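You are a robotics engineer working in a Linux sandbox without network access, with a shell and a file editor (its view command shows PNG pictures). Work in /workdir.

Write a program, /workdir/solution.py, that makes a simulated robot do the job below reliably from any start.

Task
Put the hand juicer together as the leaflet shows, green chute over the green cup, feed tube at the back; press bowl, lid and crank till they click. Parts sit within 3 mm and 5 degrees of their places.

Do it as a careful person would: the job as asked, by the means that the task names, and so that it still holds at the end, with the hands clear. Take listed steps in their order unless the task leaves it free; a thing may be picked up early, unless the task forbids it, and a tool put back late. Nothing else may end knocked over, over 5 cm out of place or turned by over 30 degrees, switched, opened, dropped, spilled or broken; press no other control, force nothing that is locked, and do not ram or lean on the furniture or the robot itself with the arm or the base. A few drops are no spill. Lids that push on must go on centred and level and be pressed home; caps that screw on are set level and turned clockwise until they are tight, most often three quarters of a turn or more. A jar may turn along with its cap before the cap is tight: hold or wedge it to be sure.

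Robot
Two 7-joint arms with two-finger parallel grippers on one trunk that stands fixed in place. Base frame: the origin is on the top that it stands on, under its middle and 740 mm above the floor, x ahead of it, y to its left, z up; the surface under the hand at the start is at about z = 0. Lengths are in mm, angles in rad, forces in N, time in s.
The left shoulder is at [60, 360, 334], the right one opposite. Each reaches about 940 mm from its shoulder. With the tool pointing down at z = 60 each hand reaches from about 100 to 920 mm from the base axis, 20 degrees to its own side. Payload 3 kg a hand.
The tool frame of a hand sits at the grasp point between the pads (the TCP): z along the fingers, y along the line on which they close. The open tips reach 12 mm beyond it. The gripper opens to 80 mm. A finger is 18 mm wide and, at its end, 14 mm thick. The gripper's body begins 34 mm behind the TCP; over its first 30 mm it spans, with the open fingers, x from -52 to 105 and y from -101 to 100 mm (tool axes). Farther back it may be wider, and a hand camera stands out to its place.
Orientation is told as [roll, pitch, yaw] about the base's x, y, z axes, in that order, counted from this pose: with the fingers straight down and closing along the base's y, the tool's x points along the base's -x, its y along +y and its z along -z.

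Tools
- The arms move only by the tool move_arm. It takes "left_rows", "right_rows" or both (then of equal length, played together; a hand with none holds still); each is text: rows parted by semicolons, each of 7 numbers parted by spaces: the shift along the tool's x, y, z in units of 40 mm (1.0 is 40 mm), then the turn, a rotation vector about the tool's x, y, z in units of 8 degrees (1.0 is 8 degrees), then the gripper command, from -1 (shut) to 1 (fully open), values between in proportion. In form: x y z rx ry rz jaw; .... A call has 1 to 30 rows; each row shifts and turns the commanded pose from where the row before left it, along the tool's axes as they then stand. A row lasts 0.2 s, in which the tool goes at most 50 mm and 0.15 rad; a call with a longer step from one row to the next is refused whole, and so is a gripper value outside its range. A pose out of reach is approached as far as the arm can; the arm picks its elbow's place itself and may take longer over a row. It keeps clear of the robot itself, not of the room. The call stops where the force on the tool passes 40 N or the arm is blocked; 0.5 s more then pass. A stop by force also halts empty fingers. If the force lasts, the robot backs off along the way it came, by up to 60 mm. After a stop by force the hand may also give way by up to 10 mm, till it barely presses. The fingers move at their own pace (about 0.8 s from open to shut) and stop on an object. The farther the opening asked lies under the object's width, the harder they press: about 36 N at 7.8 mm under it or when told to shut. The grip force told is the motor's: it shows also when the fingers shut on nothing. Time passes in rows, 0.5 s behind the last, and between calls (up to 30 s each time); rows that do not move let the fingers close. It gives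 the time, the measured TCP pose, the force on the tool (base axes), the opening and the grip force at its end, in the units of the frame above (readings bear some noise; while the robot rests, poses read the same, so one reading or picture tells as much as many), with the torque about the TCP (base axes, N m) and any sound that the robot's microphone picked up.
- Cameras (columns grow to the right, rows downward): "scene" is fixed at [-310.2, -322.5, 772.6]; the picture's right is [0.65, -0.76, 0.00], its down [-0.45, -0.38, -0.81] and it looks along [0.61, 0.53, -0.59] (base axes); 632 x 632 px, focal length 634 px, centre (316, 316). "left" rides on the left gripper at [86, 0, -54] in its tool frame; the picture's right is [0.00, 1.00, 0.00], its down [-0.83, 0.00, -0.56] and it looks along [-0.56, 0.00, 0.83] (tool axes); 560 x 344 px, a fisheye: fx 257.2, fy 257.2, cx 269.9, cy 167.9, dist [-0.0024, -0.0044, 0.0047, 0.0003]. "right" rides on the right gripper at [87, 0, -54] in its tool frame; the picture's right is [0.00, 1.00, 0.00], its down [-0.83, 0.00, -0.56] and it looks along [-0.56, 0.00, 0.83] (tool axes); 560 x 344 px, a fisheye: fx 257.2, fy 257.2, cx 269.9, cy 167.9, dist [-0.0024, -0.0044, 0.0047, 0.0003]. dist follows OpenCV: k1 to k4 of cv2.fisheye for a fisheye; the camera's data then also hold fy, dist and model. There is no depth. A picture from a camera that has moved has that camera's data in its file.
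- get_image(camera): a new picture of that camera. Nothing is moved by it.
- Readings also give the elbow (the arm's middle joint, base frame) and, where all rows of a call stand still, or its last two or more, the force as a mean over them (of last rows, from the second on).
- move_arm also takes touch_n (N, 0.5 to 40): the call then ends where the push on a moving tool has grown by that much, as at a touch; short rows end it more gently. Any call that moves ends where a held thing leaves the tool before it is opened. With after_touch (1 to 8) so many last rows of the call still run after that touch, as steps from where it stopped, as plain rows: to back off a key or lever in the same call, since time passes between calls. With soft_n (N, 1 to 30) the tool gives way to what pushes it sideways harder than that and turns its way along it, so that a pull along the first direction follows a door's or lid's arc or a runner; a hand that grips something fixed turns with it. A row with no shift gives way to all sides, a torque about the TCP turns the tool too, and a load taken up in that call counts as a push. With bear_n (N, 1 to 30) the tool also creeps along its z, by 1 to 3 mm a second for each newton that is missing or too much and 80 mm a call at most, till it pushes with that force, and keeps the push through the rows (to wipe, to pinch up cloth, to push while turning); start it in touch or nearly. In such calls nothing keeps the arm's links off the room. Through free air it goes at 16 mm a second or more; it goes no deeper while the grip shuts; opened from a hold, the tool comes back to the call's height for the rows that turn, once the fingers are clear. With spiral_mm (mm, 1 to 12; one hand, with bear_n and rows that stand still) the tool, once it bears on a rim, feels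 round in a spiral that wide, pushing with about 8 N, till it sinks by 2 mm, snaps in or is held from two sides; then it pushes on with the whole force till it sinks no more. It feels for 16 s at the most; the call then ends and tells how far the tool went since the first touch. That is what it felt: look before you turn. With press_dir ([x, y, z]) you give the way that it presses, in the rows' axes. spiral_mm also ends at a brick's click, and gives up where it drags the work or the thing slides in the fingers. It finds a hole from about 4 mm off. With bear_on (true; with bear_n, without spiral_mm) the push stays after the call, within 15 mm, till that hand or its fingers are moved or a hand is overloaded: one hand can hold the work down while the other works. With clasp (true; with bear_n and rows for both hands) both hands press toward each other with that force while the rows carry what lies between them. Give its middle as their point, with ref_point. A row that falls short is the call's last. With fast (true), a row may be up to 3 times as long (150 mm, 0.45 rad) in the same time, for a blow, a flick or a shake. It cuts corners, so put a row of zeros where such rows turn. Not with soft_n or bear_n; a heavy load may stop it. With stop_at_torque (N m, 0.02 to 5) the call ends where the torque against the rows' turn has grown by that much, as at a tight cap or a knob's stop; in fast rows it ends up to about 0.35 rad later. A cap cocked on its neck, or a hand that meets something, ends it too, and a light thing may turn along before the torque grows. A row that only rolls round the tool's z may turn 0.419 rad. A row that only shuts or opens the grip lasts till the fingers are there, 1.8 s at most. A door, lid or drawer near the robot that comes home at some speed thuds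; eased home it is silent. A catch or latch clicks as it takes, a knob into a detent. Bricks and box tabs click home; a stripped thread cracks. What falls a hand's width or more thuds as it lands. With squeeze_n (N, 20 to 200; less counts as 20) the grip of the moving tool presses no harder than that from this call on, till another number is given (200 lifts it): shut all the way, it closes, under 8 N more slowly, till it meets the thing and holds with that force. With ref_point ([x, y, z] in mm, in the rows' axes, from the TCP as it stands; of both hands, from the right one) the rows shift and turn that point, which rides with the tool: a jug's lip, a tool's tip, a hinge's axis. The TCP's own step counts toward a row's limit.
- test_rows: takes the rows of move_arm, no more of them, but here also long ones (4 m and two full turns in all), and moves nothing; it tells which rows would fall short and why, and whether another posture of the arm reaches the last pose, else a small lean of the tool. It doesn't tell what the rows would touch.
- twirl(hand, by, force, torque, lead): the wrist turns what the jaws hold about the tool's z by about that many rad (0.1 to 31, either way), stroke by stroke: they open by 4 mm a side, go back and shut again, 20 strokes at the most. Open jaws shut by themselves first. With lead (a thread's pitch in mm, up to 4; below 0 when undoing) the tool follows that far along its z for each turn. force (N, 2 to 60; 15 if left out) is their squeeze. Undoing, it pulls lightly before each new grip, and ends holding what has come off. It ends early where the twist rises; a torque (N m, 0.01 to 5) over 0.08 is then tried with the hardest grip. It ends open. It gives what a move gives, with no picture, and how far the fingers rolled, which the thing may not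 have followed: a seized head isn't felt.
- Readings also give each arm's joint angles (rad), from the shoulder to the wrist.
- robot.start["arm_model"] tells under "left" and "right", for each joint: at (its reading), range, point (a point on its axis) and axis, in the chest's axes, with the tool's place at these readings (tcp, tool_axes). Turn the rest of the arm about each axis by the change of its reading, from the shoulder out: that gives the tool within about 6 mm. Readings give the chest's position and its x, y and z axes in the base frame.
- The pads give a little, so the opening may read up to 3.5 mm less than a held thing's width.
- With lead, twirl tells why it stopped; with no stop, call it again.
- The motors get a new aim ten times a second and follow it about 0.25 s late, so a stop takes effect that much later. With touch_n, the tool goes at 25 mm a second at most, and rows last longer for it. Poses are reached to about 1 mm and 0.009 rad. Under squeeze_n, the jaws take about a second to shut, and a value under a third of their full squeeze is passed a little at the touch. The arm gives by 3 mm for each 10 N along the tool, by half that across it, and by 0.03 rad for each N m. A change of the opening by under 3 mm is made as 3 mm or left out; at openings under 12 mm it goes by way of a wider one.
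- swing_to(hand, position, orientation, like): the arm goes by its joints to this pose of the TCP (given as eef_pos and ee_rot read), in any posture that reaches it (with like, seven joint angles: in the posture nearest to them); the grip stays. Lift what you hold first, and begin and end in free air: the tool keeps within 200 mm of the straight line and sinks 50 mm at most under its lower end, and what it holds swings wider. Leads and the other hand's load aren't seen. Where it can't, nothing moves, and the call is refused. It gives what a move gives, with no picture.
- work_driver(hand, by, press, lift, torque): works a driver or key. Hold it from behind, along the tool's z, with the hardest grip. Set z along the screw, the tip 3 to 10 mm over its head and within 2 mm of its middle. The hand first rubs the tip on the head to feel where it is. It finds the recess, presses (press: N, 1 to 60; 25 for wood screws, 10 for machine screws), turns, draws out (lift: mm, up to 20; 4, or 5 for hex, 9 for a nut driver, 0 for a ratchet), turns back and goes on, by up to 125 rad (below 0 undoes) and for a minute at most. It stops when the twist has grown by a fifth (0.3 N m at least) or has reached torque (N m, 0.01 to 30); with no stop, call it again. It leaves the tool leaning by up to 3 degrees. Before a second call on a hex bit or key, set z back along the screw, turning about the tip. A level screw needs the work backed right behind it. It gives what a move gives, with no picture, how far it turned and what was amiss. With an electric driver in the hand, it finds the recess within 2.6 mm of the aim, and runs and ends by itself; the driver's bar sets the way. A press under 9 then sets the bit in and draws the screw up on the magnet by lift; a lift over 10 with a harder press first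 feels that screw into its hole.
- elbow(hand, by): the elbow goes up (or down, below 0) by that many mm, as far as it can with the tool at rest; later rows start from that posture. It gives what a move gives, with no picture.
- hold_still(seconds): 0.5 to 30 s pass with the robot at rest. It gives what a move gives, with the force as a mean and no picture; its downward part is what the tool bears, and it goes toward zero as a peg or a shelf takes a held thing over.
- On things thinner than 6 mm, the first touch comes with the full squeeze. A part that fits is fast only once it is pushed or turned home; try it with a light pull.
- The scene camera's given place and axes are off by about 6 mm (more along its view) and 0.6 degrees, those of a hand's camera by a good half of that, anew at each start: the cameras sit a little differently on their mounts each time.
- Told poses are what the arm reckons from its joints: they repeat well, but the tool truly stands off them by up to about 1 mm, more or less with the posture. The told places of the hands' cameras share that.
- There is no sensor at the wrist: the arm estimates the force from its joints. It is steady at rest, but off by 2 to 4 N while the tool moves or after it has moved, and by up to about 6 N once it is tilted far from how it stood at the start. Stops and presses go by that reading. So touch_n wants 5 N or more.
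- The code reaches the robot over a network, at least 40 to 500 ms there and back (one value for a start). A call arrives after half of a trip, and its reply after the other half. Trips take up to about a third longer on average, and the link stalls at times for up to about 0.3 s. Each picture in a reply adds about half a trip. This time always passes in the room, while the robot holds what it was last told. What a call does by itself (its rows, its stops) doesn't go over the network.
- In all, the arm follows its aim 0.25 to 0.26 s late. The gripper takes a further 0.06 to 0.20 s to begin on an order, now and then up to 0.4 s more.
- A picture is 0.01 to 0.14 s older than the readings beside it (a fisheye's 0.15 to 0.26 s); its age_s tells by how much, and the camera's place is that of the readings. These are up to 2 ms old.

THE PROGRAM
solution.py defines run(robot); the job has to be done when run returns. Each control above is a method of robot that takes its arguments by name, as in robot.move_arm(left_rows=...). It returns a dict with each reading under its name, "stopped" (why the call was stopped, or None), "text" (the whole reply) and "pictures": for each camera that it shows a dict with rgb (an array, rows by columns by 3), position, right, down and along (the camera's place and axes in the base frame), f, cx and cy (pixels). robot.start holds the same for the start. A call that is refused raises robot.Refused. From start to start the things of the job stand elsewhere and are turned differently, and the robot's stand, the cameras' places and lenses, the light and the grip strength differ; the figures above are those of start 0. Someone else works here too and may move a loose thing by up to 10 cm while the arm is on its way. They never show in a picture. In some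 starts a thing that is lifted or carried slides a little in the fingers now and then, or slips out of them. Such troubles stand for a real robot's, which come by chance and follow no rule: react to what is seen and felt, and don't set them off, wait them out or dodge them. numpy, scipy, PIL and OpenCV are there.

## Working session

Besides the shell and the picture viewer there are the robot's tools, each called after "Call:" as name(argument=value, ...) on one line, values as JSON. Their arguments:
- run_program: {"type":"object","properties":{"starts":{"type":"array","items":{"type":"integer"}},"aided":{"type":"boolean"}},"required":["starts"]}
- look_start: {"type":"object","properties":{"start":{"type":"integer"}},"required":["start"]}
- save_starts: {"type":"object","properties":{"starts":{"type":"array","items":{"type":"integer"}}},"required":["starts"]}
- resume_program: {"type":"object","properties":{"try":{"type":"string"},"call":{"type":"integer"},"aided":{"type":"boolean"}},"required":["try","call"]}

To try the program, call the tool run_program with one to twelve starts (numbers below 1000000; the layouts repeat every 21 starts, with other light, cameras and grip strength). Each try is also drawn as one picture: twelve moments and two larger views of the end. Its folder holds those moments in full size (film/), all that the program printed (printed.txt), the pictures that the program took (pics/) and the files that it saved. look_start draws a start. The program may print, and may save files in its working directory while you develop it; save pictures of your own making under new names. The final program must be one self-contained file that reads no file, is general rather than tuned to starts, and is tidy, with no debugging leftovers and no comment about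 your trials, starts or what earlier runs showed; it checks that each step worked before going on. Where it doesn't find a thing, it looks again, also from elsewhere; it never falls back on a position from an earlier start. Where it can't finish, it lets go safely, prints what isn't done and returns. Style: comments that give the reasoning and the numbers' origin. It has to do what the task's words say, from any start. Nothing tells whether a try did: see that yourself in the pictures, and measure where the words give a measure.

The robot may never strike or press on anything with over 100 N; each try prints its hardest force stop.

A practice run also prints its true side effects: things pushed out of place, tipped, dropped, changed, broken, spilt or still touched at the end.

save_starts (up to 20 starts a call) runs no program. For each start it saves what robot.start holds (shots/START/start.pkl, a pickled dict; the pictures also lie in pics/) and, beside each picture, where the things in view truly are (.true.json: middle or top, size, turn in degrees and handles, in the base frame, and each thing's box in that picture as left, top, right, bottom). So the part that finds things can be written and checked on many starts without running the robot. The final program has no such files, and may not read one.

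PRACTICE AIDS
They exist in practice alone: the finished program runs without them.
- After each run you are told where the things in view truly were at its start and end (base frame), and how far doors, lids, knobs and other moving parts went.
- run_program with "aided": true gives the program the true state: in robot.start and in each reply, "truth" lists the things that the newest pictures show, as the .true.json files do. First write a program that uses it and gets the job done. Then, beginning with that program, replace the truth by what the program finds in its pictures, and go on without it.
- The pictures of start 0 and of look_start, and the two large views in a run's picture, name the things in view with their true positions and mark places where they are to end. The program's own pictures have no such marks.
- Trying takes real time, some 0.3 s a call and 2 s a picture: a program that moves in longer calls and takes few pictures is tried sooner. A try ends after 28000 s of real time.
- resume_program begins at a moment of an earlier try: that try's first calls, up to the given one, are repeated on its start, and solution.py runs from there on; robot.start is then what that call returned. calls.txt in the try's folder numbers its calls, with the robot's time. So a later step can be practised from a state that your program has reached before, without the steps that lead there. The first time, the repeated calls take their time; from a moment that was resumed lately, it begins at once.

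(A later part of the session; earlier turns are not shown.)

```bash
cd /workdir && sed -n 1,420p src/i_job.py
```

```text
# ---------------------------------------------------------------------------------------------
# The job

# Where each arm waits, and from where it looks over the bench: bearing, radius, height and pitch.
# The right arm has a wall at its side, so it waits straight ahead.
PARKING = {"left": (1.9, 450, 460), "right": (-0.1, 400, 460)}
LOOKOUTS = {"left": [(0.85, 400, 320, 0.7), (0.15, 450, 320, 0.5), (-0.45, 450, 320, 0.6), (-1.0, 400, 320, 0.7)],
            "right": [(0.3, 380, 320, 0.95), (0.3, 460, 320, 0.5), (0.7, 620, 320, 0.45), (1.15, 620, 320, 0.6),
                      (0.95, 400, 320, 0.7)]}
BENCH = lattice(spread(-20, 660, 4), spread(-330, 770, 4), [0])
# Things that can't be mistaken come first, since the place of each one is barred to the rest.
SEARCH_ORDER = ["stand", "lid", "bowl", "cage", "strainer", "auger", "green cup", "pusher", "ring", "washer",
                "crank", "clear cup", "sieve"]
# True sightings have a merit of 0.2 and more from the lookouts, and of 0.3 and more from half as far.
LEAST_MERIT, SURE_MERIT = 0.15, 0.27
# From close by a shape that is truly there scores 0.5 and more, but a clear or dark one in poor light as
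# little as 0.35. Clutter gives up to 0.35, and another kit's ring of much the same size up to 0.43.
POOR_SCORE, SURE_SCORE, RING_SCORE = 0.3, 0.42, 0.46
# Someone else may move a thing by up to 100 mm, and one that falls may roll twice as far.
MOVED, ROLLED = 130.0, 260.0
# A carry that costs more than this is cramped or strained enough to be worth a regrasp.
AWKWARD = 6.0
# The force reading is off by up to 4 N on the move.
TOUCH = 6.0
# Where a part that doesn't go in is tried next. The tightest fit, the crank's, catches from 1.5 mm off.
FEELING = np.vstack([np.zeros((2, 3)), 2.2 * heading(np.arange(6) * np.pi / 3),
                     3.8 * heading((np.arange(6) + 0.5) * np.pi / 3)])
# These drop into place by themselves once they are threaded past a shoulder, 14 mm above the ring's seat
# and 24 mm above the washer's. So they may be let go this far above it.
THREADED = {"ring": 12.5, "washer": 18.0}
# The heights at which the feet of the cups and the sieve pass under the bowl's outlets.
DUCKING = {"clear cup": 16.0, "green cup": 16.0, "sieve": 68.0}
# A thing may end 50 mm and 30 degrees out of place. The stand is shifted by this much at the most, since
# it also creeps by up to 5 mm as the parts go on.
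STRAY_MM, STRAY_RAD = 40.0, 0.42
# So many moves, failed or not, are spent on one part before the job is given up.
PATIENCE = 16


class Setback(Exception):
    """A step went wrong, and has to be planned anew."""


def two(looks):
    return [next(looks), next(looks)]


class Job:
    def __init__(self, robot):
        readings = dict(robot.start)
        self.arms = [Arm(robot, side, readings) for side in HANDS]
        self.room = Room([arm.kinematics.shoulder * (1, 1, 0) for arm in self.arms])
        self.things = self.room.things
        # The poses, in the stand's frame, of the parts that are on it.
        self.seated = {}
        # Things that aren't where they were last seen, and things that were after all.
        self.lost, self.trusted = set(), set()
        # A part's name, a place at which a close look didn't bear it out, and how much credit is left to that.
        self.refuted = []
        # Parts that may lie in any way: the crank, and what has fallen or been knocked.
        self.tumbled = {"crank"}
        # Whether the way has been cleared, and whether the cups are due for a check.
        self.cleared = self.shaken = False
        # By how much the stand has been shifted, in its own frame.
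        self.strayed = np.eye(4)
        # The arm at work, the hold in which it has a part, and that part's pose in the hand.
        self.busy = self.hold = self.held = None
        self.headroom = 12.0

    # -- Getting about ----------------------------------------------------------------------------

    def load(self, arm):
        """The name of the part that an arm holds, if any."""
        return self.hold.name if self.hold and self.hold.arm is arm else None

    def route(self, arm, goal):
        """Poses that lead up and round to above a goal."""
        carried, load = finger_points(arm.opening), self.load(arm)
        if load:
            carried = np.vstack([carried, apply(self.held, self.room.clouds[load][::4])])
        # Things may have been moved, so the hand stays above all loose parts, and widely above the juicer.
        tops = np.maximum(self.room.widened(self.room.heights(without=load))[-1], TALLEST_PART) + self.headroom
        if "stand" in self.things:
            around = length(self.room.places - self.things["stand"][:3, 3]) < MOVED
            tops[around] = np.maximum(tops[around], tops[self.room.cells(self.things["stand"][:3, 3])])

        def rise(start, end):
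            angles = arm.kinematics.between(start, end)
            points = [apply(arm.kinematics.chain(angles)[0], carried), arm.kinematics.hull(angles)]
            return self.room.depth(tops, np.hstack(points)).max()

        ends = [shifted(end, rise(end, end) * UP) for end in (arm.aim, goal)]
        way, hand = arm.kinematics.stages(*ends, 24), np.vstack([carried, BODY])
        # The robot doesn't know what the hand holds, and would brush the other arm's foot with it.
        if self.room.gaps(apply(arm.kinematics.stages(*ends, 2), hand)).min() < 25:
            way, pushes = arm.kinematics.stages(*ends, 7), lattice(spread(0, 300, 15), [0], [0])
            for stage in way[1:-1]:
                stage[:3, 3] += pushes[np.argmax(self.room.gaps(apply(stage, hand) + pushes[:, None]).min(1) > 30)]
        # The swing's bulge would carry the hand toward the leaflets and the wall.
        way[:, 0, 3] = np.minimum(way[:, 0, 3], max(*way[[0, -1], 0, 3], 440))
        rises = np.pad([rise(start, end) for start, end in zip(way, way[1:])], 1)
        return shifted(way, np.maximum(rises[:-1], rises[1:])[:, None] * UP)

    def approach(self, arm, goal):
        """Goes up and round to above a goal. Returns whether it got there."""
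        for index, stage in enumerate(self.route(arm, goal)):
            (arm.swing if index else arm.move)(stage)
            if arm.readings["stopped"] or length((arm.tool - stage)[:3, 3]) > 20:
                return False
        return True

    def travel(self, arm, goal):
        """Goes to a goal or, with a part in the hand, to above it."""
        if (name := self.load(arm)) and (detour := self.room.detour(name, frame := arm.aim @ self.held)).any():
            lifted = shifted(arm.aim, max(DUCKING[name] - frame[2, 3], 0) * UP)
            arm.move(lifted, shifted(lifted, detour), step=8)
        if self.approach(arm, goal) and (self.load(arm) or arm.move(goal)):
            return
        trouble = arm.readings["stopped"] or ""
        if "left the tool" in trouble:
            raise Setback(f"the {self.load(arm)} has slipped out")
        # Whatever stopped the arm isn't on the map, so later ways lead higher.
        self.headroom += 30 * bool(trouble)
        arm.snags.append(goal)
        raise Setback(f"the {arm.side} arm didn't get to {np.round(goal[:3, 3])}")

    def park(self, arm):
        if length((arm.tool - (station := arm.station(*PARKING[arm.side])))[:3, 3]) > 20:
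            self.travel(arm, station)

    def use(self, arm):
        """Parks the other arm, so that this one has the bench to itself."""
        self.park(self.arms[1 - self.arms.index(arm)])
        self.busy = arm

    # -- Finding the parts ------------------------------------------------------------------------

    def survey(self):
        """Pairs of views of the whole bench."""
        views = []
        for arm in self.arms:
            self.use(arm)
            arm.opening = FULLY_OPEN
            own = []
            for lookout in LOOKOUTS[arm.side]:
                # The pair is 56 mm apart, which gives depths to about 6 mm.
                self.travel(arm, arm.station(*lookout) @ pose((0, -28, 0)))
                own.append(arm.look())
                arm.move(arm.aim @ pose((0, 56, 0)))
                own.append(arm.look())
            arm.mount.calibrate(own)
            views += own
        return views

    def looks(self, name, points):
        """Views of some points on or round a thing, each from another side. The first are those in which
        the other things hide the least."""
        middle = points.mean(0)
        # Nearer than this, the hand would be among the things, or the points wouldn't fit in the picture.
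        nearest = 190 + 1.1 * length(points - middle).max()
        stations = lattice(nearest * np.array([1, 1.3, 1.6]), spread(0, 2 * np.pi, 0.53)[1:], (-0.3, 0, 0.4, 0.8))
        tools = np.array([tool_at(middle, yaw, pitch) @ pose(-CAMERA - far * GAZE) for far, yaw, pitch in stations])
        lines = np.reshape(np.broadcast_arrays(points, apply(tools, [CAMERA])), (2, -1, 3))
        hidden = np.zeros(lines.shape[1], bool)
        for shape, frame in self.others(name):
            hidden |= shape.hides(*apply(inverse(frame), lines))
        maps, sights = self.room.widened(self.room.heights()), tools[:, :3, :3] @ GAZE
        costs = np.array([effort(self.room, maps, arm, tools, FULLY_OPEN) for arm in self.arms])
        costs += 8 * hidden.reshape(len(tools), -1).mean(1) + stations[:, 0] / 80
        for _ in range(20):
            ways = [length(rotvec(inverse(arm.aim) @ tools)) / 3 + (arm is not self.busy) for arm in self.arms]
            side, index = np.unravel_index((costs + ways).argmin(), costs.shape)
            if costs[side, index] == np.inf:
                break
            self.use(arm := self.arms[side])
            arm.opening = FULLY_OPEN
            costs[side] += kinship(tools, tools[index])
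            costs[side, index] = np.inf
            if arm.reaches(self.route(arm, tools[index])) and self.approach(arm, tools[index]):
                costs[:, sights @ sights[index] > np.cos(0.35)] = np.inf
                yield arm.look()
        while True:
            yield self.busy.look()

    def looks_at(self, name):
        return self.looks(name, apply(self.things[name], SHAPES[name].sparse[0]))

    def look_round(self, name, place):
        """Two views of the table round a place."""
        return two(self.looks(name, place * (1, 1, 0) + lattice(spread(-100, 100, 50), spread(-100, 100, 50), [20])))

    def step_aside(self, arm, tool, maps, by):
        """Takes the hand to one side of a pose, for a look from there. Returns whether it got there."""
        sides = tool @ np.array([pose((0, side, 0)) for side in (-by, by)])
        costs = effort(self.room, maps, arm, sides, arm.opening)
        return costs.min() < np.inf and self.approach(arm, sides[costs.argmin()])

    def middle(self, name):
        return apply(self.things[name], SHAPES[name].middle)

    def near(self, name, radius):
        return BENCH[length(BENCH[:, :2] - self.middle(name)[:2]) < radius]

    def others(self, *names):
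        return [(SHAPES[other], frame) for other, frame in self.things.items() if other not in {*names, *self.lost}]

    def unclaimed(self, name, views):
        """The views in which to look for a part. One that may lie in any way fits the other parts' edges too well."""
        return [view.without(self.others(name)) for view in views] if name in self.tumbled else views

    def find(self, name, views, places, least=LEAST_MERIT):
        """Looks for a thing at the places, and notes where it is. Returns whether it was found."""
        if name == "stand" and name in self.things:
            return self.locate_juicer(views, places)
        shape, tumbled, cells = SHAPES[name], name in self.tumbled, self.room.cells(places)
        taken = self.room.footprint(self.things.keys() - {name, *self.lost}, 6)[cells]
        groups = [places[~taken]]
        if tumbled and name in self.things:
            # It may have come to lie against something or on top of it. Such places teem with false
            # matches, which mustn't crowd out those on the open table.
            tops, flat = self.room.heights(without=name)[cells], self.room.fixed[cells] <= BOARD
            taken |= tops > 0
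            on_top = (places + tops[:, None] * UP)[(tops > 0) & flat]
            groups = [places[~taken], np.vstack([places[taken & flat], on_top]), places[~flat & (tops < TALLEST_PART)]]
        views = self.unclaimed(name, views)
        some = views[::2] if len(views) > 8 else views
        frames = [frame for group, count in zip(groups, (6, 4, 2))
                  for frame in candidates(some, name, group, tumbled, self.room.homeliness, count)]
        if name in self.things:
            frames += [self.things[name], refined(some, name, self.things[name][None], tumbled)]
        fits = [sighting(nearest, name, frame, others=self.others(name), tumbled=tumbled)
                for frame in frames if (nearest := showing(views, shape, frame, 6))]
        for fit in fits if name in self.things else ():
            # The leaflet's drawings fit well, but the part would stick in the leaflet. This only counts
            # against a pose, since a part that was missed at first is on the map itself.
            fit.merit *= max(1 - 2 * self.room.buried(name, fit.frame), 0.45)
            fit.merit *= np.prod([trust for other, place, trust in self.refuted
                                  if other == name and length(place - fit.frame[:3, 3]) < 25])
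        fits = [fit for fit in fits if fit.merit > least]
        if fits:
            self.things[name] = max(fits, key=lambda fit: fit.merit * self.room.homeliness(fit.frame[:3, 3])).frame
        return bool(fits)

    def locate_juicer(self, views, places, hiding=()):
        """Fits the stand with all that is on it: where it was, since it slides a little whenever a part is
        guided onto it, and failing that at the places. Returns whether it was found."""
        juicer = joined([(SHAPES[name], frame) for name, frame in self.with_stand(np.eye(4)).items()])
        yaw = yaw_of(self.things["stand"])

        def fit_near(frame, doubt):
            # The stand looks much the same turned half round, but it won't have been turned so far.
            level = yawed(yaw + wrap(2 * (yaw_of(frame) - yaw)) / 2, frame[:3, 3] * (1, 1, 0))
            # Its height and tilt are left a little free, to take up the camera's errors.
            return Fit(views, juicer, level, [doubt, doubt, 0.7, 0.003, 0.003, doubt / 130], others=hiding)

        def is_sure(fit):
            # A chance match is less likely just where the stand was.
            unmoved = length((fit.frame - self.things["stand"])[:3, 3]) < 4
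            return fit.score > SURE_SCORE - 0.06 * unmoved and fit.shown > 0.12

        fit = fit_near(self.things["stand"], 2)
        if fit.score < SURE_SCORE + 0.08:
            fits = [fit, *(fit_near(frame, 6) for frame in [self.things["stand"], *candidates(views, "stand", places)])]
            fit = max(fits, key=lambda fit: (is_sure(fit), fit.score * min(fit.shown / 0.4, 1)))
        # A glimpse shows that it is still there, but is a poorer measure than the earlier pictures.
        if fit.score > SURE_SCORE and fit.shown > 0.3:
            self.things.update(self.with_stand(fit.frame))
        return is_sure(fit)

    def check_stand(self, views):
        if not self.locate_juicer(views, self.near("stand", MOVED)):
            self.lost.add("stand")
            raise Setback("the stand isn't where it was")

    def begin(self):
        for arm in self.arms:
            # The hands start close to the back wall, where they have no room to turn.
            x, _, z = arm.aim[:3, 3]
            arm.move(shifted(arm.aim, (min(500 - x, 0), 0, 380 - z)))
        views = self.survey()
        for name in SEARCH_ORDER:
            self.find(name, views, BENCH) or self.comb(name)
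            if name == "stand":
                self.room.learn_ground(views)
        self.room.learn_heights(views)

    def comb(self, name):
        """Looks for a thing all over the bench, from other places than the lookouts."""
        self.refuted.clear()
        for point in lattice((400, 200), (100, 350, -150, 600), [0]):
            if self.find(name, self.look_round(name, point), BENCH[length(BENCH - point) < 300]):
                return
        raise Setback(f"the {name} can't be found")

    def recover(self):
        """Finds what is lost: from close by if that does, else from farther off."""
        for name in sorted(self.lost, key=SEARCH_ORDER.index):
            last = self.middle(name)
            views = self.look_round(name, last)
            if not self.find(name, views, self.near(name, ROLLED if name in self.tumbled else 1.3 * MOVED), SURE_MERIT):
                if name != "stand":
                    self.tumbled.add(name)
                self.find(name, views + self.survey(), BENCH) or self.comb(name)
            self.lost.remove(name)
            (self.trusted.add if length(self.middle(name) - last) < 6 else self.trusted.discard)(name)

    def confirm(self, name, views, doubt):
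        """Makes sure that a thing lies where it is thought to, and refines that pose."""
        expected, tumbled, scores = self.middle(name), name in self.tumbled, []
        # What a wider search has led back to is the best there is, however poorly it shows.
        least = POOR_SCORE if name in self.trusted else RING_SCORE if name == "ring" else SURE_SCORE
        for doubt in (doubt, 2):
            fit = sighting(self.unclaimed(name, views), name, self.things[name], doubt, self.others(name),
                           tumbled, self.room.is_alone(name))
            scores.append(min(fit.score, fit.last_score + 0.04, fit.merit / 0.43))
            if scores[-1] > least:
                self.things[name] = fit.frame
                return
            # It may have been moved between two pictures.
            views = views[-1:]
            if not self.find(name, views, self.near(name, MOVED)):
                break
            # From here it may show too poorly to tell, so it gets a look from straight above first.
            if length(self.middle(name) - expected) > 25:
                self.trusted.discard(name)
                raise Setback(f"the {name} has moved")
        self.refuted.append((name, self.things[name][:3, 3], min(max(scores) / 0.5, 1) ** 2))
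        self.lost.add(name)
        raise Setback(f"the {name} isn't where it was")

    def mind_neighbours(self, name, view):
        """Makes sure that the things round about are still there: else one may be in the hand's way."""
        for other in SEARCH_ORDER[1:]:
            if other in {name, *self.seated, *self.trusted} or length(self.middle(other) - view.tool[:3, 3]) > 280:
                continue
            if view.shows(apply(self.things[other], SHAPES[other].points[::8]), self.others(other)).mean() > 0.9:
                if sighting([view], other, self.things[other], 3, self.others(other)).merit < LEAST_MERIT:
                    self.lost.add(other)
                    raise Setback(f"the {other} isn't where it was")

    # -- Planning ---------------------------------------------------------------------------------

    def seat(self, name, things=None):
        """Where a part comes to rest on the juicer. things stands in for the room's, here and below."""
        return (things or self.things)["stand"] @ pose(SEATS[name] + PROUD.get(name, 0) * UP)

    def by_then(self, name, things=None):
        """Where the things will be when a part's turn has come."""
        earlier = {other: self.seat(other, things) for other in itertools.takewhile(name.__ne__, SEATS)}
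        return (things or self.things) | earlier

    def spot(self, name, frame, **options):
        return Spot(self.room, self.arms, name, frame, **options)

    def seat_spot(self, name, things=None):
        seat, things = self.seat(name, things), self.by_then(name, things)
        spot = self.spot(name, seat, leaving=True, grips=GRIPS[name], things=things)
        spot.is_seat = True
        return spot

    def within_reach(self, hold, slack):
        """Asks the robot whether an arm can get to a hold, and to the places slack mm round it."""
        self.use(hold.arm)
        round_about = [shifted(hold.tool, slack * heading(bearing)) for bearing in spread(0, 2 * np.pi, 1.6)[1:]]
        return hold.arm.reaches([*self.route(hold.arm, shifted(hold.tool, HIGH_LOOK * UP)), hold.tool, *round_about])

    def plan(self, start, goal):
        """The best carry that the robot agrees it can reach, or None."""
        doubted = set()
        for _ in range(60):
            carry = Carry(start, goal, self.busy)
            if carry.cost == np.inf:
                break
            for hold in (carry.last, carry.first):
                # A close look will shift the hold by a few mm, so one that is only just within reach is put off.
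                key = hold.spot, hold.arm, hold.grip, hold.pick
                if not (hold.spot.is_held or key in doubted or self.within_reach(hold, 6)):
                    doubted.add(key)
                    hold.put_off(1.5 if self.within_reach(hold, 0) else np.inf)
                    break
            else:
                return carry
        return None

    def set_aside(self, name, limit=np.inf):
        """Moves a part into the open, to where it can be taken in a way that suits its seat, if both
        carries together cost less than limit. Returns whether it did."""
        start, seat = self.spot(name, self.things[name]), self.seat_spot(name)
        choices = []
        for place in self.room.open_places(name, 4) if start.cost + seat.cost < limit else ():
            for frame in restings(name, place):
                onward = Carry(self.spot(name, frame, things=self.by_then(name)), seat).cost
                if onward < limit:
                    stop = self.spot(name, frame, leaving=True)
                    choices.append((Carry(start, stop).cost + onward, stop))
            if any(cost < AWKWARD + 1 for cost, _ in choices):
                break
        for cost, stop in sorted(choices, key=lambda choice: choice[0])[:4]:
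            if cost < limit and (carry := self.plan(start, stop)):
                self.carry_out(carry)
                self.confirm(name, [carry.last.arm.look()], 4)
                return True
        return False

    def with_stand(self, stand):
        """The poses of the juicer's pieces, with the stand at a given pose."""
        return {"stand": stand} | {name: stand @ frame for name, frame in self.seated.items()}

    def hardship(self, names, stand):
        """How hard the juicer alone, with its stand at a given pose, makes it to get at parts and at their
        seats. A seat counts double, as a part can be taken in more ways than it can be put."""
        juicer = self.with_stand(stand)
        return sum(min(self.spot(name, self.things[name], things=juicer).cost + 2 * self.seat_spot(name, juicer).cost,
                       4 * AWKWARD) for name in names)

    def make_room(self, name):
        """Shifts the stand, if that helps a part along and its spindle is still free to lift it by.
        Returns whether it did."""
        if "bowl" in self.seated:
            return False
```

```bash
cd /workdir && sed -n 420,810p src/i_job.py
```

```text
            return False
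        stand = self.things["stand"]
        home, rest = stand @ inverse(self.strayed), self.things.keys() - self.with_stand(stand).keys()
        tops = self.room.widened(self.room.heights(things={other: self.things[other] for other in rest}))[1]
        goals = [yawed(yaw_of(home) + turn, home[:3, 3] * (1, 1, 0) + STRAY_MM * heading(bearing))
                 for turn in spread(-STRAY_RAD, STRAY_RAD, 0.21) for bearing in spread(0, 2 * np.pi, 0.8)[1:]]
        goals = [goal for goal in goals if self.room.depth(tops, apply(goal, self.room.clouds["stand"])) < 1]
        # What helps this part mustn't block the others.
        goals = sorted(goals, key=lambda goal: self.hardship([name], goal))[:6]
        goal = min([stand, *goals], key=lambda goal: self.hardship(self.undone(), goal) + 2 * (goal is not stand))
        stop = self.spot("stand", goal, leaving=True, things=self.things | self.with_stand(goal))
        if goal is stand or not (carry := self.plan(self.spot("stand", stand), stop)):
            return False
        self.take(carry.first)
        arm, tool = carry.first.arm, goal @ inverse(self.held)
        arm.move(shifted(arm.aim, 12 * UP), shifted(tool, 12 * UP), step=3)
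        arm.move(shifted(tool, -3 * UP), step=2, touch_n=TOUCH)
        self.let_go()
        self.strayed = inverse(home) @ goal
        self.things.update(self.with_stand(self.things["stand"]))
        self.cleared = False
        self.check_stand([arm.look()])
        return True

    # -- Taking and putting -----------------------------------------------------------------------

    def grasp(self, hold, frame):
        """Shuts the jaws on a part that has the given pose. Returns whether they have it."""
        arm = hold.arm
        arm.grip(0, squeeze_n=hold.grip.squeeze)
        if not hold.grip.holds(arm.width):
            arm.grip(hold.grip.opening)
            return False
        # The jaws have pulled the part into their middle.
        held = inverse(arm.tool) @ frame
        self.hold, self.held = hold, shifted(held, (0, -apply(held, (hold.local @ hold.pivot)[:3, 3])[1], 0))
        return True

    def take(self, hold):
        """Goes down to a part, with two looks on the way, and grips it."""
        arm, name, grip = hold.arm, hold.name, hold.grip

        def tool(height=0.0):
            return shifted(above_table(self.things[name] @ hold.local, grip.opening), height * UP)

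        arm.opening = grip.opening
        views = []
        # A fallen part may lie on something, and only a look from another side tells how high it is.
        if tilt_of(self.things[name]) > 0.1 and self.step_aside(arm, tool(HIGH_LOOK), hold.spot.maps, 70):
            views.append(arm.look())
        self.travel(arm, tool(HIGH_LOOK))
        for height, lower, doubt in ((HIGH_LOOK, LOW_LOOK, 3), (LOW_LOOK, 0, 1.5)):
            views.append(arm.look())
            self.confirm(name, views, doubt)
            if height == HIGH_LOOK:
                self.mind_neighbours(name, views[-1])
            if length(apply(tool(), BODY) - apply(hold.tool, BODY)).max() > 5:
                spot = Spot(self.room, [arm], name, self.things[name], grips=[grip])
                if spot.costs[arm, grip][hold.pick] > hold.cost + 1:
                    # Else the hand might go to and fro between two sides that each make the other look better.
                    arm.snags.append(hold.tool)
                    raise Setback(f"the {name} lies otherwise than it seemed")
            arm.move(tool(height), tool(lower), touch_n=TOUCH)
            miss = (arm.tool - tool(lower))[:3, 3]
            if length(miss[:2]) > 4 or miss[2] > 2.2:
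                arm.snags.append(tool())
                raise Setback(f"the hand didn't get down to the {name}")
        if name == "crank" and grip not in GRIPS[name]:
            # Its height is in doubt by a few mm, and it would spring out of too shallow a grip. So the
            # fingertips go on till they touch what it lies on, or are 10 mm past its middle.
            arm.move(above_table(tool(grip.reach - 10), grip.opening), step=2, touch_n=TOUCH)
        if not self.grasp(hold, self.things[name]):
            arm.snags.append(tool())
            raise Setback(f"the grip on the {name} failed")
        return views[-1]

    def unpeg(self, before):
        """Draws the crank off its peg on the draining board. It hangs askew there, and so it may jam and
        take the board along. before is a view from LOW_LOOK above the grasp."""
        arm, crank = self.hold.arm, self.things["crank"]
        for share in (1, 0.5, 1.5):
            tool = crank @ about(12 * UP, [(0, share * np.arcsin(crank[2, 0]), 0)])[0] @ inverse(self.held)
            arm.move(tool, shifted(tool, LOW_LOOK * UP), step=4)
            # A board that has come along fills much more of the picture than before.
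            if arm.look().share_of("blue") < 1.3 * before.share_of("blue") + 0.005:
                return
            arm.move(tool, step=4, touch_n=TOUCH)
        self.let_go()
        raise Setback("the crank sticks to its peg")

    def in_hand(self):
        """Looks how the part sits in the hand, and returns that view. The pads fix it but for sliding along them."""
        hold, shape = self.hold, SHAPES[self.hold.name]
        view = hold.arm.look()
        if not hold.grip.holds(hold.arm.width):
            raise Setback(f"the {hold.name} has slipped out")
        # The jaws drag the bowl and the lid round a little as they shut. A round part's turn can't be told.
        turns = {"bowl": (0.03, 0.05), "lid": (0.03, 0.05), "crank": (0.01, 0.05)}.get(hold.name, (0.004, 0.004))
        # A disc, or a wall pinched by the pads' corners, may also tip toward one of the pads.
        tip = 0.15 if hold.name in THREADED else 0.06 if hold.grip.width < 4 else 0.002
        best = Fit([view], shape, self.held, [0.7, 0.3, 0.6, 0.002, 0.01, turns[0]], hold.pivot, carried=True)
        # It may have slid, and if that doesn't explain the picture, have swivelled between the pads.
        # A freer fit scores a little more by chance, so it has to win by a margin.
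        margin = 0.08
        for swivel in (0, 0.25, -0.25, 0.5, -0.5):
            if not swivel or best.score < 0.6:
                frame = moved_by(self.held, hold.pivot, [0, 0, 0, 0, swivel, 0])
                fit = Fit([view], shape, frame, [4, 0.3, 4, tip, 0.12, turns[1]], hold.pivot, carried=True)
                if fit.score > best.score + margin:
                    best, margin = fit, 0.04
        self.held = best.frame
        self.hold = hold.swivelled(inverse(self.held))
        view.load = [(shape, view.tool @ self.held)]
        return view

    def hand_over(self, carry):
        """Passes the held part to the other hand."""
        giver, taker, name = carry.first.arm, carry.passed.arm, carry.first.name
        self.travel(giver, carry.offer)
        giver.move(carry.offer)
        self.in_hand()
        frame = giver.aim @ self.held
        tool, taker.opening = frame @ carry.passed.local, carry.passed.grip.opening
        taken = (self.approach(taker, drawn_back(tool, STANDOFF))
                 and taker.move(drawn_back(tool, STANDOFF), drawn_back(tool, 50), step=15)
                 and taker.move(tool, touch_n=TOUCH) and self.grasp(carry.passed, frame))
        empty, opening = (giver, carry.first.grip.opening) if taken else (taker, taker.opening)
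        empty.grip(opening)
        if length((empty.tool - tool)[:3, 3]) < STANDOFF:
            empty.move(drawn_back(empty.aim, STANDOFF), step=15)
        self.use(self.hold.arm)
        if not taken:
            taker.snags += [tool, carry.last.tool]
            raise Setback(f"the {name} didn't pass to the other hand")

    def let_go(self):
        hold, self.hold = self.hold, None
        self.things[hold.name] = hold.arm.tool @ self.held
        hold.arm.grip(hold.grip.opening)
        hold.arm.move(shifted(hold.arm.aim, 70 * UP))

    def sight_goal(self, spot):
        """Looks at the held part and at where it is to go."""
        arm, view = self.hold.arm, self.in_hand()
        if not spot.is_seat or self.locate_juicer([view], self.near("stand", MOVED)):
            return
        # The part may hide the juicer, or the juicer have been moved out of the picture.
        above = shifted(arm.aim, 70 * UP)
        if not self.step_aside(arm, above, spot.maps, 130):
            arm.move(shifted(above, 60 * UP))
        view = self.in_hand()
        arm.move(shifted(above, (arm.aim - above)[2, 3] * UP))
        if not self.locate_juicer([view], self.near("stand", MOVED)):
            arm.snags.append(shifted(above, -70 * UP))
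            self.lost.add("stand")
            raise Setback("the stand isn't where it was")

    def put(self, last):
        """Lowers the held part till it is in the given hold, and lets go once it is down."""
        arm, name, gap, spot = last.arm, last.name, last.grip.gap, last.spot
        spin = 0 if name in CORES else yaw_of(last.local @ self.held)

        def tool(height, aside=0.0):
            goal = (self.seat(name) if spot.is_seat else spot.frame) @ yawed(spin)
            return above_table(shifted(goal @ inverse(self.held), height * UP + aside), arm.width)

        def left_to_go():
            return (arm.tool - tool(0))[2, 3]

        self.travel(arm, tool(spot.entry + 12, spot.detour))
        self.sight_goal(spot)
        if spot.is_seat and (length((self.seat(name) - spot.frame)[:3, 3]) > 10 or self.hold.pick[0] != last.pick[0]):
            if not (onward := self.plan(self.hold.taken(), self.seat_spot(name))):
                raise Setback(f"the stand has moved, or the {name} in the hand")
            return self.put(onward.last)
        lowest, enough = (gap, THREADED[name]) if spot.is_seat and name in THREADED else (gap - 3.5, gap + 1)
        # Squashed by the jaws, the ring's bore needs a push to pass the shoulder.
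        push = 14 if spot.is_seat and name == "ring" else TOUCH
        for tried, aside in enumerate(FEELING if spot.is_seat and not spot.detour.any() else FEELING[:1]):
            # The camera's errors cancel best where the part is close to its seat.
            if tried or left_to_go() > spot.entry + 35:
                straight_up = shifted(arm.aim, (spot.entry + 12 - left_to_go()) * UP)
                arm.move(straight_up if tried else tool(spot.entry + 12, spot.detour))
                self.sight_goal(spot)
            arm.move(tool(spot.entry + 8, aside + spot.detour))
            if spot.detour.any():
                arm.move(tool(spot.entry + 4, spot.detour), tool(spot.entry + 4), touch_n=TOUCH)
            # A stop takes 0.25 s, so the stretch where the part may meet a rim is gone at 10 mm a second.
            if arm.move(tool(max(spot.entry - 8, lowest), aside), step=2, touch_n=push) and spot.entry - 8 > lowest:
                arm.move(tool(lowest, aside), step=STEP_MM if push == TOUCH else 2, touch_n=push)
            # A part that stops a few mm short time after time, or on the bare table, just hangs askew.
            if left_to_go() < max(enough, min(enough + 2 * tried, 8) if spot.is_seat else 8):
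                return self.let_go()
        arm.snags.append(tool(0))
        raise Setback(f"the {name} doesn't go down into its place")

    def put_down(self):
        """Frees the hand after a failed carry: the part goes back, or else to an open place."""
        arm, name = self.hold.arm, self.hold.name
        frames = [self.things[name]]
        frames += [frame for place in self.room.open_places(name, 3) for frame in restings(name, place)]
        for frame in frames:
            arm.grip(0)
            if not self.hold.grip.holds(arm.width):
                break
            spot = self.spot(name, frame, leaving=True)
            if (spot.entry < 12 or frame is frames[0]) and (back := self.plan(self.hold.taken(), spot)):
                with contextlib.suppress(Setback):
                    return self.put(back.last)
        else:
            arm.move(shifted(arm.aim, -arm.aim[2, 3] * UP), touch_n=TOUCH)
        self.let_go()
        self.lost.add(name)
        self.tumbled.add(name)
        self.shaken = True

    def carry_out(self, carry):
        name, frame = carry.first.name, carry.first.spot.frame
        view = self.take(carry.first)
        if name == "crank" and tilt_of(frame) < FALLEN and 6 < frame[2, 3] < 30:
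            self.unpeg(view)
        if carry.passed:
            self.hand_over(carry)
        self.put(carry.last)

    def sits(self, name, views, leeway=1.9):
        """Whether pictures show a part in its place on the juicer. Of the 3 mm by which it may be off, some
        are kept for the pictures' errors."""
        shape = SHAPES[name]
        if not self.locate_juicer(views, self.near("stand", MOVED), [(shape, self.things[name])]):
            return False
        seat, turn = self.seat(name), 0.05 if name in CORES else 1e-4
        # A guided part can hardly be off to the side, but it may be stuck too high.
        doubts = [3, 3, 0.7, 0.005, 0.005, turn] if name in UNGUIDED else [0.8, 0.8, 4, 0.02, 0.02, turn]
        fit = Fit(views, shape, seat, doubts, others=self.others(name))
        if fit.score < SURE_SCORE:
            return False
        self.things[name] = fit.frame
        miss = inverse(seat) @ fit.frame
        # Glare makes the small washer look up to 4 mm nearer; if it or the ring is stuck, it is far higher.
        highest = 6 if name in THREADED else 3
        if length(miss[:2, 3]) > leeway or abs(miss[2, 3]) > highest or length(rotvec(miss)) > 0.06:
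            return False
        aside = miss[:3, 3] * (1, 1, 0) * (name in UNGUIDED)
        self.seated[name] = yawed(yaw_of(miss), SEATS[name] + aside + PROUD.get(name, 0) * UP)
        return True

    def press(self, name):
        """Pushes a part down with the fingertips till it clicks."""
        push = PRESSES[name]
        spot = self.spot(name, self.things[name], grips=[push])
        if not (carry := self.plan(spot, spot)):
            raise Setback(f"there is no way to press the {name}")
        arm = carry.first.arm
        arm.opening = push.opening
        self.travel(arm, shifted(carry.first.tool, 25 * UP))
        self.check_stand([arm.look()])
        if length((self.things[name] - spot.frame)[:3, 3]) > 10:
            raise Setback("the stand has moved")
        tool = self.things[name] @ carry.first.local
        # These clips take about 20 N and lock where they are as they snap, so a brisk push seats them deepest.
        # The late stop adds some 15 N to it. At 3 mm for each 10 N, the arm's give is part of the way.
        for force, step in ((22, 5), (33, 1.5)):
            arm.move(shifted(tool, 6 * UP))
            arm.move(shifted(tool, -24 * UP), touch_n=force, step=step)
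            arm.move(shifted(tool, 6 * UP))
            if any(arm.clicked for arm in self.arms):
                self.seated[name][2, 3] = SEATS[name][2]
                return
        raise Setback(f"the {name} doesn't click")

    # -- The leaflet's steps ----------------------------------------------------------------------

    def clear_the_way(self):
        """Sees to it that no part will be hard to take or to put once the juicer has grown."""
        for name in self.undone():
            if self.hardship([name], self.things["stand"]) > AWKWARD + 1:
                self.make_room(name)
        for name in reversed(self.undone()):
            direct = Carry(self.spot(name, self.things[name], things=self.by_then(name)), self.seat_spot(name)).cost
            if direct > AWKWARD:
                self.set_aside(name, direct - 1)
        self.cleared = True

    def bring(self, name):
        """Gets a part to its seat, or at least one move nearer to it."""
        if name == "clear cup" and self.things["sieve"][2, 3] > 40:
            # The sieve is still in the cup, and hides it from the camera and the fingers.
            self.things[name] = self.things["sieve"] @ pose(np.subtract(SEATS[name], SEATS["sieve"]))
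            if self.set_aside("sieve"):
                return
        is_near = length(self.middle(name) - apply(self.seat(name), SHAPES[name].middle)) < 8
        if is_near and self.sits(name, two(self.looks_at(name))):
            return
        start, seat = self.spot(name, self.things[name]), self.seat_spot(name)
        if carry := self.plan(start, seat):
            for arm in self.arms:
                arm.clicked = False
            self.carry_out(carry)
            if self.sits(name, [carry.last.arm.look()]):
                return
            # It gets a second look, and may turn out to be cocked.
            self.tumbled.add(name)
            self.shaken = name == "sieve"
            raise Setback(f"the {name} doesn't seem to sit in its place")
        # The seat is out of reach, or the part needs another grasp, or something is in the hand's way.
        if not (seat.cost > AWKWARD and self.make_room(name) or self.set_aside(name)
                or any(map(self.set_aside, self.hindrances(name))) or self.make_room(name)):
            self.room.doubt_round(name)
            self.lost.add(name)
            raise Setback(f"there is no way to take the {name}")

    def hindrances(self, name):
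        """The fewest loose parts without which a hand could get at both a part and its seat."""
        ends = np.array([self.middle(name), self.seat(name)[:3, 3]])
        loose = sorted(SEATS.keys() - {name, *self.seated}, key=lambda other: length(self.middle(other) - ends).min())
        for group in itertools.chain(*(itertools.combinations(loose[:4], count) for count in (1, 2, 4))):
            rest = {other: frame for other, frame in self.things.items() if other not in group}
            spots = self.spot(name, self.things[name], things=rest), self.seat_spot(name, rest)
            if Carry(*spots).cost < np.inf or self.spot(name, self.things[name]).cost == np.inf > spots[0].cost:
                return group
        return ()

    def inspect(self):
        """Makes sure that the cups and the sieve, which nothing holds, haven't been knocked out of place.
        A sieve that sits vouches for the cup under it."""
        for name in self.seated.keys() & {"green cup", "sieve" if "sieve" in self.seated else "clear cup"}:
            looks = self.looks_at(name)
            self.check_stand(views := two(looks))
            del self.seated[name]
            # One poor pair of pictures is no reason to take the juicer apart again.
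            if not (self.sits(name, views, 2.5) or self.sits(name, two(looks), 2.5)):
                print(f"The {name} has been knocked out of place.")
                self.lost.add(name)
                self.tumbled.discard(name)
                if name == "sieve":
                    del self.seated["clear cup"]
        self.shaken = False

    def undone(self):
        """The parts that aren't home yet, in the leaflet's order."""
        return [name for name, seat in SEATS.items() if name not in self.seated or self.seated[name][2, 3] > seat[2]]

    def advance(self, name):
        """Does the next thing that a part needs."""
        (self.press if name in self.seated else self.bring)(name)
        # The cups are checked before the bowl's outlets cover them, and at the very end.
        self.shaken |= self.undone()[:1] in ([], ["bowl"]) and name not in self.undone()

    def work(self):
        moves = collections.Counter()
        while self.undone() or self.shaken:
            name = (self.undone() or ["juicer"])[0]
            moves[name] += 1
            if moves[name] > PATIENCE:
                raise Setback(f"the {name} has been tried too often")
            try:
                if self.hold:
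                    self.put_down()
                self.recover()
                if not self.cleared:
                    self.clear_the_way()
                elif self.shaken:
                    self.inspect()
                else:
                    self.advance(name)
            except Setback as setback:
                print(f"Trying again, as {setback}.")

    def finish(self):
        """Frees the hands and takes them clear of everything."""
        with contextlib.suppress(Setback):
            if self.hold:
                self.put_down()
        for arm in self.arms:
            with contextlib.suppress(Setback):
                self.park(arm)


def run(robot):
    job = Job(robot)
    try:
        job.begin()
        job.work()
    except (Setback, robot.Refused) as setback:
        print(f"Stopped, as {setback}. Not done: {', '.join(job.undone()) or 'the last check'}.")
    job.finish()
```

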